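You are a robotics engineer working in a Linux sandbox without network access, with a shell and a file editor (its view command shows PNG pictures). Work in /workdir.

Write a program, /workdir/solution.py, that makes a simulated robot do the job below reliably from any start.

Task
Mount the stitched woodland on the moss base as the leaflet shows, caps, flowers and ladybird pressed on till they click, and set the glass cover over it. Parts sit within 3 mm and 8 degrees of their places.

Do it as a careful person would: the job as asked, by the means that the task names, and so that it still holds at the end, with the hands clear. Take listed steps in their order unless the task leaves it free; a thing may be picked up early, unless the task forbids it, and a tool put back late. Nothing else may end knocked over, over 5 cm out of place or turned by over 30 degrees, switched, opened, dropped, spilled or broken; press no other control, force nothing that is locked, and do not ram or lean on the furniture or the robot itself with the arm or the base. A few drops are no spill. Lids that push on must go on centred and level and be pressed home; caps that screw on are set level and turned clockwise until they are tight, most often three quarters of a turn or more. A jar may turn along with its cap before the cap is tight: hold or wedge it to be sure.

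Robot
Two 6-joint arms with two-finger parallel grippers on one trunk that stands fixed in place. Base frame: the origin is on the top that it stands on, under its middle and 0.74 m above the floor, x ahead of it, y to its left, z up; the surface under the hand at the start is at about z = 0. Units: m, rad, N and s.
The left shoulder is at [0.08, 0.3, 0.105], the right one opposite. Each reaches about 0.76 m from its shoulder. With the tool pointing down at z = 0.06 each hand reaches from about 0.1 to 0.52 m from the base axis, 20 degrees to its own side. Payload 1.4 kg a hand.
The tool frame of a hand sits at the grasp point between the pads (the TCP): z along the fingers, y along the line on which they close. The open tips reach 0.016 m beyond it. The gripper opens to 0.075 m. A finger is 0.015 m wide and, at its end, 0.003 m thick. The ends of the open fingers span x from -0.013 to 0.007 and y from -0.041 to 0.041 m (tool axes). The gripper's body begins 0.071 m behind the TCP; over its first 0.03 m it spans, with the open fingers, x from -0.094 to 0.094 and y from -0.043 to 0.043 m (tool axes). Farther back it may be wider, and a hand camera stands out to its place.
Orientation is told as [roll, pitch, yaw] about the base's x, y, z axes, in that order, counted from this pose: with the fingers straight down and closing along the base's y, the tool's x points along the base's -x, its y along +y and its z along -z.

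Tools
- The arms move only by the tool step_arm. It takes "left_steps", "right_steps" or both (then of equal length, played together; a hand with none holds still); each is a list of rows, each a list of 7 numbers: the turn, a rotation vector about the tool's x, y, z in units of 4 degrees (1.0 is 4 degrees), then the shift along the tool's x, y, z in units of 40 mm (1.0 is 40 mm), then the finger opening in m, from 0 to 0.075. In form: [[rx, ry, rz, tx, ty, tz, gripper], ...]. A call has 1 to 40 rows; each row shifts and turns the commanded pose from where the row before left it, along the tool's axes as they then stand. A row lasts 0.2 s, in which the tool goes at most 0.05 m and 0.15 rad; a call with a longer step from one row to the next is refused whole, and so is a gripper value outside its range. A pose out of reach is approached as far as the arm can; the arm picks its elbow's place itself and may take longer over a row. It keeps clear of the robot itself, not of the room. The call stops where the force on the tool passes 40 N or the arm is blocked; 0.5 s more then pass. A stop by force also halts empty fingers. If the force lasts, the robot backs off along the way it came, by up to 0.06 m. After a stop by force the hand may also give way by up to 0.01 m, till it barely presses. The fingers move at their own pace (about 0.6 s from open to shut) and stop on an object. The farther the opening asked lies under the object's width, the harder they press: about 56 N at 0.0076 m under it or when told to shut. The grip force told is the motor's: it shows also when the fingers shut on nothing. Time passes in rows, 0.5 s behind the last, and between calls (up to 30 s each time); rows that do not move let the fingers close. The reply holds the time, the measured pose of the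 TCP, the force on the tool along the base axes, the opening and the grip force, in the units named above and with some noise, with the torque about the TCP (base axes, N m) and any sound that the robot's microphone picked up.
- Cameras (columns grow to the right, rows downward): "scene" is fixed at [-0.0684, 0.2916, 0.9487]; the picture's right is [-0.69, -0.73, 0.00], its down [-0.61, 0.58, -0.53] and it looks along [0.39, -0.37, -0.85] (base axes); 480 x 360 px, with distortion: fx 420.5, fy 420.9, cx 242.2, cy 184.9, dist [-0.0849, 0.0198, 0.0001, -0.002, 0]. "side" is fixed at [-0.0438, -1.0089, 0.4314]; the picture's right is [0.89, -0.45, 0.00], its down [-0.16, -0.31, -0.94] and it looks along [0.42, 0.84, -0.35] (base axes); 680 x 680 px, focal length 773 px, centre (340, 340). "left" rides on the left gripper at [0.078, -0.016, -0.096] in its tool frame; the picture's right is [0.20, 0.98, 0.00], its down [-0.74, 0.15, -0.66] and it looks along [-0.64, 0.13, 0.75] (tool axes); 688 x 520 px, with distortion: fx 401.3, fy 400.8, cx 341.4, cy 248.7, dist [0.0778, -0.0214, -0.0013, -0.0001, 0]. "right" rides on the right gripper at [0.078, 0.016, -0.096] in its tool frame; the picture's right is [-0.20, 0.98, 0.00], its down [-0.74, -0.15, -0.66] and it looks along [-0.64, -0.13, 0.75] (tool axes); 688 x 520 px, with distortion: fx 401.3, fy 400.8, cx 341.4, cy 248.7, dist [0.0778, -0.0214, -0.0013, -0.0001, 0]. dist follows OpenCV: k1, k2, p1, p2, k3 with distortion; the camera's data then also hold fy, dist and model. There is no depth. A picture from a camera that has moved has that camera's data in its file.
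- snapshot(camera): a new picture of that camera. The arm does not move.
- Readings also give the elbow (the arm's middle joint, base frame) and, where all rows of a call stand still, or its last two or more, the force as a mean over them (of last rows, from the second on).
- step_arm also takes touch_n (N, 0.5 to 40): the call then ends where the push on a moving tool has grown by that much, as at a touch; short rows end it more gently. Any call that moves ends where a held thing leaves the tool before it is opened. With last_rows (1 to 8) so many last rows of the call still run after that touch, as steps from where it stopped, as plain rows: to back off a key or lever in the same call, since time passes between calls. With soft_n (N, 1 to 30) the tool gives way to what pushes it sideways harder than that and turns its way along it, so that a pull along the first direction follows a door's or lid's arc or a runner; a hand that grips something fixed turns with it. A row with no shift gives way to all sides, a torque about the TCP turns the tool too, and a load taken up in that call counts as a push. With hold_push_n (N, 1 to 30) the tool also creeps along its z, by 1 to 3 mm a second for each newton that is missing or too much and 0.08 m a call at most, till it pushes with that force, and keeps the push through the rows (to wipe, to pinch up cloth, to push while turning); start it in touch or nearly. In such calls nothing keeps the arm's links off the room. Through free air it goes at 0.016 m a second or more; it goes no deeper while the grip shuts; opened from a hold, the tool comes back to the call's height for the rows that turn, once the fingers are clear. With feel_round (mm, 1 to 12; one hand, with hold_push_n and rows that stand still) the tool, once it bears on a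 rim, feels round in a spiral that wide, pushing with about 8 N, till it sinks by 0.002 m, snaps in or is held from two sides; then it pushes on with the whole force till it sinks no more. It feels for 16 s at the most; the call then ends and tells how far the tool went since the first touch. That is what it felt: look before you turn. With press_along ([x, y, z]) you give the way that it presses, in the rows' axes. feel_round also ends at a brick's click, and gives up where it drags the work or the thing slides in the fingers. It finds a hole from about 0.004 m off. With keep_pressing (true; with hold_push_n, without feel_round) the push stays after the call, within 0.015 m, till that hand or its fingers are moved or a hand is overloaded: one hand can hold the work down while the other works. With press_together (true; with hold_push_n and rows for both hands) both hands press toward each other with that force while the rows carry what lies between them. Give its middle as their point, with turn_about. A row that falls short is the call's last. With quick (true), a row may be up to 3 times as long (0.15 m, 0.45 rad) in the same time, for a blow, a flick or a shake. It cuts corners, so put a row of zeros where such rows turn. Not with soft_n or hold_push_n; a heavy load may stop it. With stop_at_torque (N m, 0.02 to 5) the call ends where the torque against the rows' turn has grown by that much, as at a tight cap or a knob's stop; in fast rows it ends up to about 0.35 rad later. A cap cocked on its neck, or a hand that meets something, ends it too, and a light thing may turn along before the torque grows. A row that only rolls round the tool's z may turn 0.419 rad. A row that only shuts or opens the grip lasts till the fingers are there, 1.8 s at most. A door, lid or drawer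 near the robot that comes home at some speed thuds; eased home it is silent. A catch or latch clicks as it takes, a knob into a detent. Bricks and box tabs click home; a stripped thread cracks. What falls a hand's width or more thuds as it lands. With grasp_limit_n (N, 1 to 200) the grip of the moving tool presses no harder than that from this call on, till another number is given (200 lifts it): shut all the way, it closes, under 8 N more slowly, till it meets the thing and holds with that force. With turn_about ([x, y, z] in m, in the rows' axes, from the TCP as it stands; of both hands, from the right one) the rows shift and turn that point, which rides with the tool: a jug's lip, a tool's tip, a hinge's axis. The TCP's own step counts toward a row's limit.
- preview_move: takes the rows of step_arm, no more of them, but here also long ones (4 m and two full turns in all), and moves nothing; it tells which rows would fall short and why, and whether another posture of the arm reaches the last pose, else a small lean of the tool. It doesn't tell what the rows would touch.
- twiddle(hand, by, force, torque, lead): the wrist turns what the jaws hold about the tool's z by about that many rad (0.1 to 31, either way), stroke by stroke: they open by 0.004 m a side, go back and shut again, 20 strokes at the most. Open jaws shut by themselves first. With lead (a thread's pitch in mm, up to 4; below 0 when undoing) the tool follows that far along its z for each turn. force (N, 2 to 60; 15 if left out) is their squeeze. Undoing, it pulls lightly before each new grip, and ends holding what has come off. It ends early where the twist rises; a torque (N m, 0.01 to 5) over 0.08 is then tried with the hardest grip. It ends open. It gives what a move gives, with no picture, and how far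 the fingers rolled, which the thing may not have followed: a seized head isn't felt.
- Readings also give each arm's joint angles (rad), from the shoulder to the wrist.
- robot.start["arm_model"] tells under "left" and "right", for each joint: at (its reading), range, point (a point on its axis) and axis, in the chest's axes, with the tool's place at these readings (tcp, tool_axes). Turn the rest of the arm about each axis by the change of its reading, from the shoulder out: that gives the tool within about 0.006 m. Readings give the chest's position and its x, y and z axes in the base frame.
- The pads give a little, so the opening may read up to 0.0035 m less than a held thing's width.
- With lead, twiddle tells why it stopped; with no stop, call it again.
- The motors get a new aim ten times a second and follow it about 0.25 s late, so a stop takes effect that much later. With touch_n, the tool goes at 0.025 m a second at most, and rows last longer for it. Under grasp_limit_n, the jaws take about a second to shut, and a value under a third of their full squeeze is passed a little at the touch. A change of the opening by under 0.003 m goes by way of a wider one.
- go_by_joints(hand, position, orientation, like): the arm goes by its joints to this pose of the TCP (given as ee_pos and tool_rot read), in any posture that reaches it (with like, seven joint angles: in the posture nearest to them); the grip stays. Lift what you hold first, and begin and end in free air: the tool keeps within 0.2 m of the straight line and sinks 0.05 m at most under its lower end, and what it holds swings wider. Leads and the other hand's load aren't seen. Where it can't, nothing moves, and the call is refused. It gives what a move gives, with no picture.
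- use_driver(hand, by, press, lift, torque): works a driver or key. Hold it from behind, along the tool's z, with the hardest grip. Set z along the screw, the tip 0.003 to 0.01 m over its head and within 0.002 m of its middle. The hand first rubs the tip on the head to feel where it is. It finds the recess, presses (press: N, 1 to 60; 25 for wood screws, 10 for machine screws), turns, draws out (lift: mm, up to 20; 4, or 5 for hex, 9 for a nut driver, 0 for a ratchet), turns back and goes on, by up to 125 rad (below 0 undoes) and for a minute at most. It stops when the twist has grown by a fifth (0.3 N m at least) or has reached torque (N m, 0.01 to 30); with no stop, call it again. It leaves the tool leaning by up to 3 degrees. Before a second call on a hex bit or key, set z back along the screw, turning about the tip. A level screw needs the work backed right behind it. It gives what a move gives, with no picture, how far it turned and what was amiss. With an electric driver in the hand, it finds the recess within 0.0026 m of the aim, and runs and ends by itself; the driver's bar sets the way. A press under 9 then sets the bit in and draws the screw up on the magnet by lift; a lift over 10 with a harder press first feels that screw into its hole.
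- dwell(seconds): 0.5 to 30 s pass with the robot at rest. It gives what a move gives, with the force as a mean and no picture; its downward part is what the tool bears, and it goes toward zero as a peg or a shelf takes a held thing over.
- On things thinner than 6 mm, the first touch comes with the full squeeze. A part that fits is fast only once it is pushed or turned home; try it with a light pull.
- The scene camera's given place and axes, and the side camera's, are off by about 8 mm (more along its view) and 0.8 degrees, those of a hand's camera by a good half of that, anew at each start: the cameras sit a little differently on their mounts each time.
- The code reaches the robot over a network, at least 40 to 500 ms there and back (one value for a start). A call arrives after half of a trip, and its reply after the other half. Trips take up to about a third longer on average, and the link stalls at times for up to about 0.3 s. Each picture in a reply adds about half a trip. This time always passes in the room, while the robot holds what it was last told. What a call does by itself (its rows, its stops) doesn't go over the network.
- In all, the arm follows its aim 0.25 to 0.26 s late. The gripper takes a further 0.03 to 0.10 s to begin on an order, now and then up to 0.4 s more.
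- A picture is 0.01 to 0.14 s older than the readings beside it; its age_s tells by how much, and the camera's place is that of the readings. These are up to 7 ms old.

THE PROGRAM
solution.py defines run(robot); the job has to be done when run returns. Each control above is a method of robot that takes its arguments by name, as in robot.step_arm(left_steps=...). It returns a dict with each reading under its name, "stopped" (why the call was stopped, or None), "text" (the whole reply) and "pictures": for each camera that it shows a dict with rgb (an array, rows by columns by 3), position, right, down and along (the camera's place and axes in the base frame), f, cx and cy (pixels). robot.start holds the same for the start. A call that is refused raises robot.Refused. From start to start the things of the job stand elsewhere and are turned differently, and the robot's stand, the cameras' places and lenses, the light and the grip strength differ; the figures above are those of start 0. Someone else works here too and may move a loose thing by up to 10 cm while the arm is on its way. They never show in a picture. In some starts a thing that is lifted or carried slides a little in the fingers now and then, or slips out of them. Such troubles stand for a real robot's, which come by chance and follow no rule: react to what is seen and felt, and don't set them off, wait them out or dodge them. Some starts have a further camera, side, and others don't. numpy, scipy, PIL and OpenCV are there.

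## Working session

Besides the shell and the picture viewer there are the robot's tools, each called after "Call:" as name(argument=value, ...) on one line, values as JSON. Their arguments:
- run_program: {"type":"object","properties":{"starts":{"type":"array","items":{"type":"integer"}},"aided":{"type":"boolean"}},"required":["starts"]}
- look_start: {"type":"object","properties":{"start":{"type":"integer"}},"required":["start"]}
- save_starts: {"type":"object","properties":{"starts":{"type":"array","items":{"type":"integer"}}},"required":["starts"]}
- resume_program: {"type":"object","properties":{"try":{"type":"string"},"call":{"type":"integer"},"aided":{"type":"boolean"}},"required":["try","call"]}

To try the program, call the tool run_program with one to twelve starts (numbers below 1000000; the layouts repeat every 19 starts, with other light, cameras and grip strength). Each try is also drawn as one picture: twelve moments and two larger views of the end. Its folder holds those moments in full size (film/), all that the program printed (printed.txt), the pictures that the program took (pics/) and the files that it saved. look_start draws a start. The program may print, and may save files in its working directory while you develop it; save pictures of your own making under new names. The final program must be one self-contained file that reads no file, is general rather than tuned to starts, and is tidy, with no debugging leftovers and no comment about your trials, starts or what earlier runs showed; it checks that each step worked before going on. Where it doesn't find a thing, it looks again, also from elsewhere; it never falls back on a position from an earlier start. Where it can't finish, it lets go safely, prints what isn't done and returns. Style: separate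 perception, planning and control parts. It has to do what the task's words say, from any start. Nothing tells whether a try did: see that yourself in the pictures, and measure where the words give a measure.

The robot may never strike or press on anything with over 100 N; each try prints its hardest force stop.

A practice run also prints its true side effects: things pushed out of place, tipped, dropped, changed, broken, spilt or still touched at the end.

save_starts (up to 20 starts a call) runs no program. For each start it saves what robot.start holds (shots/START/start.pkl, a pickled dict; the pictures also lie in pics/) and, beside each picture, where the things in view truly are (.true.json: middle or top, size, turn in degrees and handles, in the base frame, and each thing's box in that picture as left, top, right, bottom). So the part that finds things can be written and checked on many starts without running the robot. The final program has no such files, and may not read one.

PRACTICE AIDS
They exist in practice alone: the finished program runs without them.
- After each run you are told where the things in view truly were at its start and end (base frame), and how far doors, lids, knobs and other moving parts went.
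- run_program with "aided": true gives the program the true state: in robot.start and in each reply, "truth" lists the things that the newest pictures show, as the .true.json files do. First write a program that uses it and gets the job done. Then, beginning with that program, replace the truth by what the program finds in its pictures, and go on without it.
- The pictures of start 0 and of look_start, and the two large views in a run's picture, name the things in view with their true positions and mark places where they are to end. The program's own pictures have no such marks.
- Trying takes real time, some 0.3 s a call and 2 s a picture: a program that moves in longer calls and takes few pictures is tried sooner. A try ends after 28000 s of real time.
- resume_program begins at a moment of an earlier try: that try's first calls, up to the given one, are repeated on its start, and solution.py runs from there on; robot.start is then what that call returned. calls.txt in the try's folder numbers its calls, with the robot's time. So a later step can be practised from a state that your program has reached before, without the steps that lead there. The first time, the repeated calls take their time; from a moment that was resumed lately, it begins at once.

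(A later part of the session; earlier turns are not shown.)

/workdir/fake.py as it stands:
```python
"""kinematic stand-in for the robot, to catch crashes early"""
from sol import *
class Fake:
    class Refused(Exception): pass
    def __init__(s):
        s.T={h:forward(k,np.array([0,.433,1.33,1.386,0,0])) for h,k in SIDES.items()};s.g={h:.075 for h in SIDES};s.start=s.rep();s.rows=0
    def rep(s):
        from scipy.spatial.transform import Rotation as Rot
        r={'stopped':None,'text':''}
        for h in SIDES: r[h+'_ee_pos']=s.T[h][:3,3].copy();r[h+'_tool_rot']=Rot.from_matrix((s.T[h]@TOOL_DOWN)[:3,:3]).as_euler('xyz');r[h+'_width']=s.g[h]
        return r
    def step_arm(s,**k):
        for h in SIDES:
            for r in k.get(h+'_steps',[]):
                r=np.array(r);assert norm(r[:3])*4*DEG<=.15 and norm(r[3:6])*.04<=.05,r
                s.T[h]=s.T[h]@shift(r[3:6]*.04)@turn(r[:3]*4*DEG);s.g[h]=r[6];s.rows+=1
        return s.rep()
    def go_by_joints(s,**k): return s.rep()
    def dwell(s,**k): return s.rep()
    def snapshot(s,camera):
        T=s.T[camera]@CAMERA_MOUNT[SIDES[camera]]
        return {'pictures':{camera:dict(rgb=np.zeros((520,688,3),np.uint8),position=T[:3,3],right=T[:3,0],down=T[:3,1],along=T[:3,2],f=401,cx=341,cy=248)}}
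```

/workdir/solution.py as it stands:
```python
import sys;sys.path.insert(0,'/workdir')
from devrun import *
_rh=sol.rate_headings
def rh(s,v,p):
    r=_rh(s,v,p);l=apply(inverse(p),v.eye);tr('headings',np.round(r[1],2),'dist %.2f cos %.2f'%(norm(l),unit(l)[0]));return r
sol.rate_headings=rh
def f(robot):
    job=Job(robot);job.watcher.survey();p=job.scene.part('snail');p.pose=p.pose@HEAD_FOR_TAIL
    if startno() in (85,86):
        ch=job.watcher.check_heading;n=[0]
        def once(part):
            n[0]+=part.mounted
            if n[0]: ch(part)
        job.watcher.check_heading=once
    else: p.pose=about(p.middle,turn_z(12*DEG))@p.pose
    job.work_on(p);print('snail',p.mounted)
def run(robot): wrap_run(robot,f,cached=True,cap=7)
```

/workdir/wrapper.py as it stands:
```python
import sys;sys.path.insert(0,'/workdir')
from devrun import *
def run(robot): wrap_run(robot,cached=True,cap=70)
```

```bash
cd /workdir && ls && cat build.py && wc -l src/*.py sol.py solution.py
```

```text
CC.pkl
FREE.pkl
PP.pkl
S.npy
__pycache__
build.py
cache
cal1.pkl
cal1.py
cal2.py
cal3.py
cal4.py
cal5.py
cal6.py
calm.py
cc.py
cl.py
close.py
dev0.py
devrun.py
dry.py
endpics.py
expA.py
fake.py
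fr.py
frozen1
frozen2
frozen3
frozen4
frozen5
jumps.py
kin.py
lib0.py
mont.py
mv.py
nn
ov.py
pics
pk.py
pk2.py
plot.py
pm.py
rl.py
runs
sb.py
shots
sol.py
solution.py
src
src_r16
src_r19
src_r22
src_r23
src_r29
src_r30
src_r33
start0
sub.py
surv.py
sv.py
sv2.py
t1.py
t10.py
t11.py
t12.py
t13.py
t2.py
t3.py
t4.py
t5.py
t6.py
t7.py
t8.py
t9.py
t_aim.py
t_aim2.py
t_aim3.py
t_aim4.py
t_aim5.py
t_aim6.py
t_aim7.py
t_aim8.py
t_b.py
t_bias.py
t_bias2.py
t_bm.py
t_cal.py
t_cf.py
t_cs.py
t_ctr.py
t_cv.py
t_drag.py
t_drag2.py
t_far.py
t_fb.py
t_fh.py
t_fh2.py
t_find.py
t_free.py
t_fz.py
t_g.py
t_g2.py
t_grips.py
t_h.py
t_hit.py
t_ho.py
t_hold.py
t_hz.py
t_in.py
t_inf.py
t_l0.py
t_l1.py
t_lb.py
t_map.py
t_meet.py
t_mm.py
t_moss.py
t_mv.py
t_mv2.py
t_own.py
t_pa.py
t_ph.py
t_pl.py
t_post.py
t_post2.py
t_push.py
t_q.py
t_rev.py
t_route.py
t_sb.py
t_seg.py
t_sib.py
t_sk.py
t_sk2.py
t_slide.py
t_st.py
t_sv.py
t_sv2.py
t_sv3.py
t_sw.py
t_td.py
t_terms.py
t_tip.py
t_top.py
t_w.py
t_x.py
t_z.py
tl.sh
tmp
topmap.py
trace.txt
traces.py
truth.py
ts.py
tt.py
tv.sh
v
vis0.py
vw.py
wrapper.py
import glob,sys
s=''.join(open(f).read() for f in sorted(glob.glob('/workdir/src/*.py')))
open('/workdir/sol.py','w').write(s)
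if 'final' in sys.argv: open('/workdir/solution.py','w').write(s.rstrip()+'\n')
    21 src/00_head.py
   117 src/10_geometry.py
   195 src/20_arm_model.py
   276 src/30_kit.py
   167 src/35_scene.py
    78 src/38_segmenter.py
   130 src/40_views.py
   213 src/45_calibration.py
   341 src/50_parts.py
   172 src/52_surroundings.py
   204 src/60_paths.py
   460 src/62_grips.py
   275 src/70_arm.py
   271 src/75_watching.py
   374 src/80_skills.py
   162 src/90_job.py
  1445 src/99_weights.py
  4901 sol.py
  4874 solution.py
 14676 total
```

```bash
cd /workdir && diff -ru src_r33 src
```

```text
diff -ru src_r33/50_parts.py src/50_parts.py
--- src_r33/50_parts.py	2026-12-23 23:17:17.018159146 +0000
+++ src/50_parts.py	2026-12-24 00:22:37.493237479 +0000
@@ -7,6 +7,7 @@
 LYING = np.array([30, 30, 3, 8, 8, 60])
 NEARLY_KNOWN = np.array([4, 4, 0.6, 0.4, 0.4, 3])
 CLOSE_AT_HAND = np.array([5, 5, 2, 0.4, 0.4, 3])
+ROUGHLY_HEADED = np.array([5, 5, 1, 0.4, 0.4, 15])
 OFFERED = np.array([3, 3, 3, 0.5, 0.5, 0.5])
 IN_HAND = np.array([2.5, 1, 0.1, 1, 2.5, 1])         # along the tool's axes
 TIPPED = np.array([3, 2, 0.5, 8, 8, 1])              # along the tool's axes
@@ -14,6 +15,7 @@
 HANGING = np.array([8, 8, 4, 2, 2, 0.1])
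 IN_SEAT = np.array([0.3, 0.3, 3, 1.5, 1.5, 1.5])
 ON_PLINTH = np.array([4, 4, 2, 0.1, 0.1, 0.1])
+HEAD_FOR_TAIL = shift(-5 * MM * X) @ turn_z(np.pi)   # turns the snail round its shell
 RING_HEIGHT, RING_THICKNESS = 2 * MM, 5.5 * MM
 
 
@@ -156,6 +158,13 @@
     return agreement(shape, views, other) > agreement(shape, views, pose) + 0.04
 
 
+def rate_headings(shape, view, pose):
+    """A snail's poses as it is believed to face and the other way round, and their agreements."""
+    poses = [fit_pose(shape, [view], guess, ROUGHLY_HEADED, reaches=(8, 6, 4, 2, 2))
+             for guess in (pose, pose @ HEAD_FOR_TAIL)]
+    return poses, np.array([agreement(shape, [view], pose) for pose in poses])
+
+
 def mistaken_for(scene, part, views, pose):
     """A loose rod of another length that fits the views clearly better than this one; or None."""
     def score(other):
@@ -250,7 +259,7 @@
         apart = norm(points - points[k], axis=-1)[:, 2::4].max(1)
         score *= np.interp(apart, [7 * MM, 10 * MM, 0.02 + 0.3 * shape.height], [0, 0.7, 1])
     if shape.kind == "snail":
-        best += [pose @ shift(-5 * MM * X) @ turn_z(np.pi) for pose in best[:2]]
+        best += [pose @ HEAD_FOR_TAIL for pose in best[:2]]
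     return best
 
 
diff -ru src_r33/75_watching.py src/75_watching.py
--- src_r33/75_watching.py	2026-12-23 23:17:17.018411993 +0000
+++ src/75_watching.py	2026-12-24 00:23:09.577333066 +0000
@@ -147,6 +147,21 @@
         if view:
             self.confirm(part, view)
 
+    def check_heading(self, part):
+        """Takes close looks at a snail, as its head and its tail look alike from afar or end on."""
+        views, lead = [], 0.0
+        while part.shape.kind == "snail" and abs(lead) < 0.15 and len(views) < 3:
+            views.append(self.look_at(part.pose[:3, 3], views, [part]))
+            if not views[-1]:
+                break
+            shape = self.scene.exposed(part.shape, part.pose)
+            poses, scores = rate_headings(shape, views[-1], part.pose)
+            if scores.max() > 0.45:
+                lead, turned = lead + scores[0] - scores[1], poses[1]
+        if lead < -0.03:
+            part.pose, part.mounted = turned, False
+            raise Trouble(f"the {part.name} faces the other way")
+
     def shows_seated(self, part, view):
         """Whether the view shows the part sitting in its place; if so, it is refitted there."""
         shape, view.doubt = part.shape.without_foot, 0.3
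diff -ru src_r33/80_skills.py src/80_skills.py
--- src_r33/80_skills.py	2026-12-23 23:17:17.018427471 +0000
+++ src/80_skills.py	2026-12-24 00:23:09.577573832 +0000
@@ -330,6 +330,7 @@
             self.watcher.check_cover(part)
         else:
             self.watcher.check_seated(part, self.watcher.glance_at_base(arm))
+            self.watcher.check_heading(part)
 
     def post(self, observer):
         """Sends an arm to where it sees the base and the space over it."""
diff -ru src_r33/90_job.py src/90_job.py
--- src_r33/90_job.py	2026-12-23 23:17:17.018444604 +0000
+++ src/90_job.py	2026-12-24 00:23:09.577914495 +0000
@@ -60,8 +60,10 @@
         """Brings the part one stage nearer to its seat."""
         if part.pose is None:
             raise Lost(f"the {part.name} has not been found", part)
-        if part in self.scene.resting() and not self.watcher.inspect(self.groundwork(part)):
-            raise Trouble(f"something has come off that must be there before the {part.name}")
+        if part in self.scene.resting():
+            if not self.watcher.inspect(self.groundwork(part)):
+                raise Trouble(f"something has come off that must be there before the {part.name}")
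+            self.watcher.check_heading(part)
         planner = RoutePlanner(self.scene, part, self.rng)
         route = planner.plan()
         push = route.pick and planner.plan_easing(route)
```

```bash
cd /workdir && python3 build.py final && awk 'length>100' solution.py | wc -l && rm -f STOP; time python3 dry.py 72 2>&1 | tail -8; rm -f STOP; cp solution.py tmp/final_r35.py; cp -r src src_r35; cat src/90_job.py; sed -n 100,200p src/75_watching.py
```

```text
0
    val = self.func(instance)
  File "/workdir/sol.py", line 923, in segments
    return segment(np.minimum(self.rgb * self.balance, 255))
                              ~~~~~~~~~^~~~~~~~~~~~~~
TypeError: unsupported operand type(s) for *: 'int' and 'NoneType'

cpu 22 views 80 rss 304
sim 426 s, 164 calls, 80 pics, cpu 21, wall est 12 min
# =============================================================================================
# The job
# =============================================================================================

LEAFLET_STEPS = (("acorn", "snail"), ("stalk",), ("fern", "stem"), ("cap", "flower"),
                 ("ladybird",), ("cover",))
TRIES_AT_A_TIME, MOST_FAILURES, MOST_SETBACKS = 3, 12, 36


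class Job:
    def __init__(self, robot):
        self.scene, self.rng = Scene(), np.random.default_rng(0)
        self.arms = Arms(robot, self.scene, self.rng)
        self.watcher = Watcher(self.scene, self.arms)
        self.handler = Handler(self.scene, self.arms, self.watcher, self.rng)
        self.fitter = Fitter(self.scene, self.arms, self.watcher, self.handler)
        self.troubles = []           # those from which it has still to recover, the latest last

    def follow(self, part, route):
        """Does the next stage of the route."""
        arm = self.arms.of[route.hand]
        if route.pick:
            self.handler.pick(arm, part, route.grip, route.pick)
        elif route.takers:
            self.handler.hand_over(arm, route.takers)
        elif route.spot is not None:
            self.handler.set_down(arm, route.spot)
        elif part.shape.kind == "cover":
            self.fitter.set_cover(arm)
        else:
            self.fitter.mount(arm)

    def clear_way(self, part):
        """Puts aside a loose part that keeps the hands from this one, or else moves this one."""
        loose = sorted((other for other in self.scene.resting()
                        if other is not part and not other.mounted),
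                       key=lambda other: ball_gaps(placed(other.pose, other.shape.balls),
                                                   np.r_[part.middle, 0][None]).min())[:4]
        groups = [[other] for other in loose] + [loose[:2], loose]
        blockers = (other for group in groups
                    if RoutePlanner(self.scene, part, self.rng, group).plan().hand
                    for other in group)
        for other in itertools.chain(blockers, [part]):
            route = RoutePlanner(self.scene, other, self.rng).plan_aside(part.middle)
            if route.hand:
                self.follow(other, route)
                return self.follow(other, replace(route, pick=None))
        push = RoutePlanner(self.scene, part, self.rng).plan_push([STEER, NUDGE, DRAG])
        if push is None:
            raise Trouble(f"no hand can bring the {part.name} to its place")
        self.handler.slide(part, push)

    def groundwork(self, part):
        """The mounted parts that are worth another look before this one is picked up."""
        if part.shape.kind == "cover":
            return [other for other in self.scene.parts if other is not part]
        return [self.scene.bearer(part)] if part.failures and self.scene.bearer(part) else []

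    def advance(self, part):
        """Brings the part one stage nearer to its seat."""
        if part.pose is None:
            raise Lost(f"the {part.name} has not been found", part)
        if part in self.scene.resting():
            if not self.watcher.inspect(self.groundwork(part)):
                raise Trouble(f"something has come off that must be there before the {part.name}")
            self.watcher.check_heading(part)
        planner = RoutePlanner(self.scene, part, self.rng)
        route = planner.plan()
        push = route.pick and planner.plan_easing(route)
        if push:
            self.handler.slide(part, push)
        elif route.hand:
            self.follow(part, route)
        elif part in self.scene.resting():
            self.clear_way(part)
        else:
            raise Slipped(f"the {part.name} cannot be mounted as it is held")

    def secure_load(self, arm, trouble):
        """Makes sure that the hand still holds its load, and frees it if it holds badly."""
        hand, part = arm.hand, arm.hand.load
        part.pose = hand.tool @ hand.hold
        arm.send([arm.aim] * 4)
        if hand.opening < 1.5 * MM:
            hand.load = None
            raise Lost(f"the {part.name} has dropped out of the {arm.name} hand", part)
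        if part is arm.partner.hand.load:
            self.handler.let_go(arm, hand.opening + 9 * MM)
            return
        if self.scene.has_seat(part) and norm(self.fitter.offset(hand)) < norm(part.shape.lift):
            self.fitter.withdraw_load(arm)
        if isinstance(trouble, Slipped) and hand.load:
            self.handler.put_away(arm)

    def recover(self, trouble):
        """Finds out how things stand after the trouble."""
        for arm in self.arms:
            if arm.hand.load:
                self.secure_load(arm, trouble)
        if isinstance(trouble, BaseMoved):
            self.arms.withdraw()
            self.watcher.seek_base()
        if isinstance(trouble, Lost) and trouble.part not in self.scene.loads():
            self.watcher.seek_again(trouble.part)

    def work_on(self, part):
        """Tries a few times to mount the part, and ends with empty hands if it can."""
        limit = min(part.failures + TRIES_AT_A_TIME, MOST_FAILURES)
        for _ in range(40):
            holders = [arm for arm in self.arms if arm.hand.load]
            try:
                if self.troubles:
                    self.recover(self.troubles[-1])
                    self.troubles.pop()
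                elif holders and (part.failures >= limit or holders[0].hand.load is not part):
                    self.handler.put_away(holders[0])
                elif not self.is_due(part) or part.failures >= limit:
                    return
                else:
                    self.advance(part)
            except Trouble as trouble:
                print(f"Setback: {trouble}.")
                part.mishaps += ([arm.hand.tool for arm in self.arms],)
                self.troubles = self.troubles + [trouble] if len(self.troubles) < 4 else []
                if sum(other.failures for other in self.scene.parts) > MOST_SETBACKS:
                    raise Trouble("there have been too many setbacks") from trouble

    def is_due(self, part):
        """Whether the part is still to be mounted and all that must go before it is."""
        if part.shape.kind == "cover":
            return all(other.mounted != (other is part) for other in self.scene.parts)
        return not part.mounted and self.scene.has_seat(part)

    def assemble(self):
        """Goes through the leaflet's steps, coming back to parts that gave trouble."""
        parts = []
        for kinds in LEAFLET_STEPS:
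            parts += [part for part in self.scene.parts if part.shape.kind in kinds]
            for part in filter(self.is_due, parts * 4):
                self.work_on(part)

    def finish(self):
        """Puts down whatever is still held, and takes the hands away."""
        for arm in self.arms:
            if arm.hand.load:
                with suppress(Trouble):
                    self.handler.put_away(arm)
        self.arms.withdraw()


def run(robot):
    job = Job(robot)
    try:
        job.watcher.survey()
        job.assemble()
    except Trouble as trouble:
        print(f"Giving up: {trouble}.")
    job.finish()
    missing = [part.name for part in job.scene.parts if not part.mounted]
    print(f"Not done: {', '.join(missing)}." if missing else "The woodland is mounted and covered.")


        scene, tried = self.scene, []
        scene.sought = parts
        while True:
            for part in parts:
                part.pose = None
            hints = find_parts(scene, parts, views, 0.52 - 0.015 * len(tried)) if views else []
            parts = [part for part in parts
                     if part.pose is None or not is_well_seen(part, views)]
            if not parts or len(tried) >= patience:
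                break
            hints += [part.middle for part in parts if part.pose is not None]
            for _ in range(1 if hints else 2):
                tried.append(next_place(scene, views, hints, tried, near))
                view = self.look_at(tried[-1], views, parts)
                views += [view.shed()] if view else []
        scene.sought = []

    def seek_loose_things(self, views):
        scene = self.scene
        scene.holder = find_holder(views)
        self.seek([part for part in scene.parts if not part.mounted and part not in scene.loads()],
                  views)

    def seek_again(self, part):
        """Looks for a lost part round where it last was; if that has failed, all over the table."""
        if part.pose is not None:
            self.seek([part], [], part.middle * [1, 1, 0])
        else:
            self.seek_loose_things([view.shed() for arm in self.arms if arm.hand.load is None
                                    for view in self.sweep(arm)])
        part.mounted = self.scene.is_seated(part)

    def confirm(self, part, view, doubt=NEARLY_KNOWN):
        """Refits a resting part in a new view."""
        shape = self.scene.exposed(part.shape, part.pose)
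        seen = fit_pose(shape, [view], part.pose, doubt)
        if agreement(shape, [view], seen) < 0.35 or is_reversed(shape, [view], seen):
            raise Lost(f"the {part.name} is not where it was", part)
        twin = mistaken_for(self.scene, part, [view], seen)
        if twin:
            part.pose, twin.pose = twin.pose, seen
            raise Lost(f"the {twin.name} was taken for the {part.name}", part)
        part.pose = seen

    def check_on(self, part):
        """Goes to see whether a resting part is still there."""
        view = self.look_at(part.pose[:3, 3], [], [part], (0.25, 0.6))
        if view:
            self.confirm(part, view)

    def check_heading(self, part):
        """Takes close looks at a snail, as its head and its tail look alike from afar or end on."""
        views, lead = [], 0.0
        while part.shape.kind == "snail" and abs(lead) < 0.15 and len(views) < 3:
            views.append(self.look_at(part.pose[:3, 3], views, [part]))
            if not views[-1]:
                break
            shape = self.scene.exposed(part.shape, part.pose)
            poses, scores = rate_headings(shape, views[-1], part.pose)
            if scores.max() > 0.45:
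                lead, turned = lead + scores[0] - scores[1], poses[1]
        if lead < -0.03:
            part.pose, part.mounted = turned, False
            raise Trouble(f"the {part.name} faces the other way")

    def shows_seated(self, part, view):
        """Whether the view shows the part sitting in its place; if so, it is refitted there."""
        shape, view.doubt = part.shape.without_foot, 0.3
        is_cover = part.shape.kind == "cover"
        doubt = ON_PLINTH if is_cover else IN_SEAT
        seat = part.shape.nearest_alike(self.scene.seat(part), part.pose)
        seen = fit_pose(shape, [view], seat, doubt, seat, (4, 2, 1.5))
        shows = (agreement(shape, [view], seen) > 0.45
                 or (part.clicked or is_cover) and not is_absent(shape, [view], seat))
        if not (shows and self.scene.is_seated(replace(part, pose=seen))):
            return False
        part.pose = fit_pose(shape, [view], seat, doubt * [1, 1, 0.05, 1, 1, 1], seat, (3, 1.5))
        return True

    def check_seated(self, part, view, more_looks=2):
        """Makes sure that a part that has been let go sits in its place."""
        views, part.mounted = [view], True
        while not self.shows_seated(part, views[-1]):
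            views.append(len(views) <= more_looks and self.look_at(part.pose[:3, 3], views, [part]))
            if not views[-1]:
                part.mounted = False
                raise Lost(f"the {part.name} does not sit in its place", part)
            self.track_base(views[-1], self.scene.base)

    def inspect(self, parts):
        """Looks whether the mounted parts are all still there, and seeks those that are not."""
        views = []
        for _ in range(3):
            view = parts and self.look_at(np.mean([part.pose[:3, 3] for part in parts], 0), views,
                                          parts, (0.28, 0.6))
            if view and self.track_base(view, self.scene.base):
                views.append(view)
                parts = [part for part in parts if not self.shows_seated(replace(part), view)]
        gone = [part for part in parts
                if views and is_absent(part.shape.without_foot, views, part.pose)]
        for part in gone:
real	0m21.858s
user	0m21.703s
sys	0m0.275s
```

```bash
cd /workdir && rm -f STOP; python3 dry.py 72 2>&1 | tail -40 | cut -c1-170; rm -f STOP; cat dry.py | head -120
```

```text
== layout 72
13/functools.py", line 1025, in __get__
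    val = self.func(instance)
  File "/workdir/sol.py", line 923, in segments
    return segment(np.minimum(self.rgb * self.balance, 255))
                              ~~~~~~~~~^~~~~~~~~~~~~~
TypeError: unsupported operand type(s) for *: 'int' and 'NoneType'

cpu 23 views 80 rss 304
sim 426 s, 164 calls, 80 pics, cpu 22, wall est 12 min
"""logic dry run: kinematic robot with dead band, perception stubbed by truth"""
import sys,os
os.makedirs('/workdir/tmp/999_start0',exist_ok=True);os.chdir('/workdir/tmp/999_start0');sys.path.insert(0,'/workdir')
for f in('trace.txt','views.pkl'):
    if os.path.exists(f): os.remove(f)
from devrun import *
from t_route import getscene
import fake
class Sim(fake.Fake):
    def __init__(s):
        s.q={h:np.array([0,.433,1.33,1.386,0,0]) for h in SIDES};s.t=0;s.pics=0;s.calls=0;super().__init__();s.C={h:T.copy() for h,T in s.T.items()}
    def step_arm(s,**k):
        s.calls+=1;s.t+=.8;job=ST['job']
        for h in SIDES:
            arm=job.arms.of[job.scene.hands[h]]
            for r in k.get(h+'_steps',[]):
                r=np.array(r);assert norm(r[:3])*4*DEG<=.15 and norm(r[3:6])*.04<=.05,r
                s.C[h]=s.C[h]@shift(r[3:6]*.04)@turn(r[:3]*4*DEG);s.t+=.2
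                a=backward(SIDES[h],s.C[h]);q=s.q[h]
                if not(np.all(a>JOINT_LOW-.03) and np.all(a<JOINT_HIGH+.03)): print('LIMIT',a,ST['tag'])
                s.q[h]=np.clip(q,a-arm.lead(q,1),a-arm.lead(q,-1));s.T[h]=forward(SIDES[h],s.q[h])
                if r[6]>0: s.g[h]=r[6]
                elif arm.hand.load is None: s.g[h]=ST.pop('width',0)
        r=s.rep();r.update(text='',heard='snap',left_contact_force=0,right_contact_force=0);return r
    def go_by_joints(s,hand,position,orientation,like):
        r,p,y=orientation;s.C[hand]=shift(position)@turn_z(y)@turn_y(p)@turn_x(r)@TOOL_DOWN;return s.step_arm(**{hand+'_steps':[[0]*6+[ST['job'].arms.of[ST['job'].scene.hands[hand]].fingers]]})
    def snapshot(s,camera): s.pics+=1;return super().snapshot(camera)
_co=Handler.close_on
def co(s,arm,part,grip,*a): ST['width']=grip.width-MM;return _co(s,arm,part,grip,*a)
Handler.close_on=co
Arm.strain=lambda s,q,f:np.zeros(6)
def press(a,f,n): a.glide(ST['job'].fitter.tool_for(a.hand,0))
Arm.press=press
_mi=Handler.move_in
def mi(s,arm,part,grip,tool,depth=0): arm.glide(tool);return tool
Handler.move_in=mi
sol.fit_pose=lambda sh,v,g,*a,**k:g;sol.agreement=lambda *a,**k:.9;Fitter.correct_by_touch=lambda *a:0;sol.is_absent=lambda *a:False;sol.may_show_base=lambda *a:True;View.material_at=lambda s,p:np.ones(np.shape(p)[:-1],int);sol.locate_base=lambda v,g,m:g
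def survey(s):
    T=getscene(ST['layout']);S=s.scene;S.set_clutter(unknown_clutter())
    for arm in s.arms: arm.follow([arm.aim-[0,.5,.05,0,0,0]]);s.arms.park(arm)
    S.base,S.holder,S.clutter,S.sought=T.base,T.holder,T.clutter,[]
    for p,t in zip(S.parts,T.parts): p.pose=t.pose
    for h in SIDES: S.hands[h].kinematics=T.hands[h].kinematics
Watcher.survey=survey
def pr(*a):
    print(*a);ST['sb']+=1
    if ST['sb']>8: raise Cap()
sol.print=pr
for n in map(int,sys.argv[1:]):
    ST.update(layout=n,sb=0,save=False,views=[]);r=Sim();t=time.process_time();print('== layout',n);wrap_run(r,cap=1e9)
    print('sim %.0f s, %d calls, %d pics, cpu %.0f, wall est %.0f min'%(r.t,r.calls,r.pics,time.process_time()-t,(r.t+.3*r.calls+2.4*r.pics+2*(time.process_time()-t))/60),flush=True)
```

```bash
cd /workdir && grep -n "format_exc\|print_exc" wrapper.py devrun.py | head; sed -i 's/format_exc()\[-[0-9]*:\]/format_exc()[-2500:]/' wrapper.py devrun.py; rm -f STOP; python3 dry.py 72 2>&1 | grep -v '^ *[~^]*$' | tail -30 | cut -c1-150; rm -f STOP; cmp solution.py tmp/final_r35.py
```

```text
devrun.py:88:    except Exception: tr(traceback.format_exc());print(traceback.format_exc()[-300:]);open('/workdir/STOP','w')
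Traceback (most recent call last):
  File "/workdir/devrun.py", line 86, in wrap_run
    try: (f or sol.run)(Rob(robot))
  File "/workdir/sol.py", line 3449, in run
    job.assemble()
  File "/workdir/sol.py", line 3434, in assemble
    self.work_on(part)
  File "/workdir/sol.py", line 3414, in work_on
    self.advance(part)
  File "/workdir/sol.py", line 3365, in advance
    self.handler.slide(part, push)
  File "/workdir/devrun.py", line 35, in f
    r=old(*a,**k)
  File "/workdir/sol.py", line 3081, in slide
    self.watcher.seek_again(part)
  File "/workdir/sol.py", line 2775, in seek_again
    self.seek([part], [], part.middle * [1, 1, 0])
  File "/workdir/devrun.py", line 35, in f
    r=old(*a,**k)
  File "/workdir/sol.py", line 2763, in seek
    views += [view.shed()] if view else []
  File "/workdir/sol.py", line 927, in shed
    self.segments, self.rgb = self.segments, None
  File "/workdir/sol.py", line 923, in segments
    return segment(np.minimum(self.rgb * self.balance, 255))
TypeError: unsupported operand type(s) for *: 'int' and 'NoneType'
cpu 26 views 80 rss 304
sim 426 s, 164 calls, 80 pics, cpu 26, wall est 12 min
```

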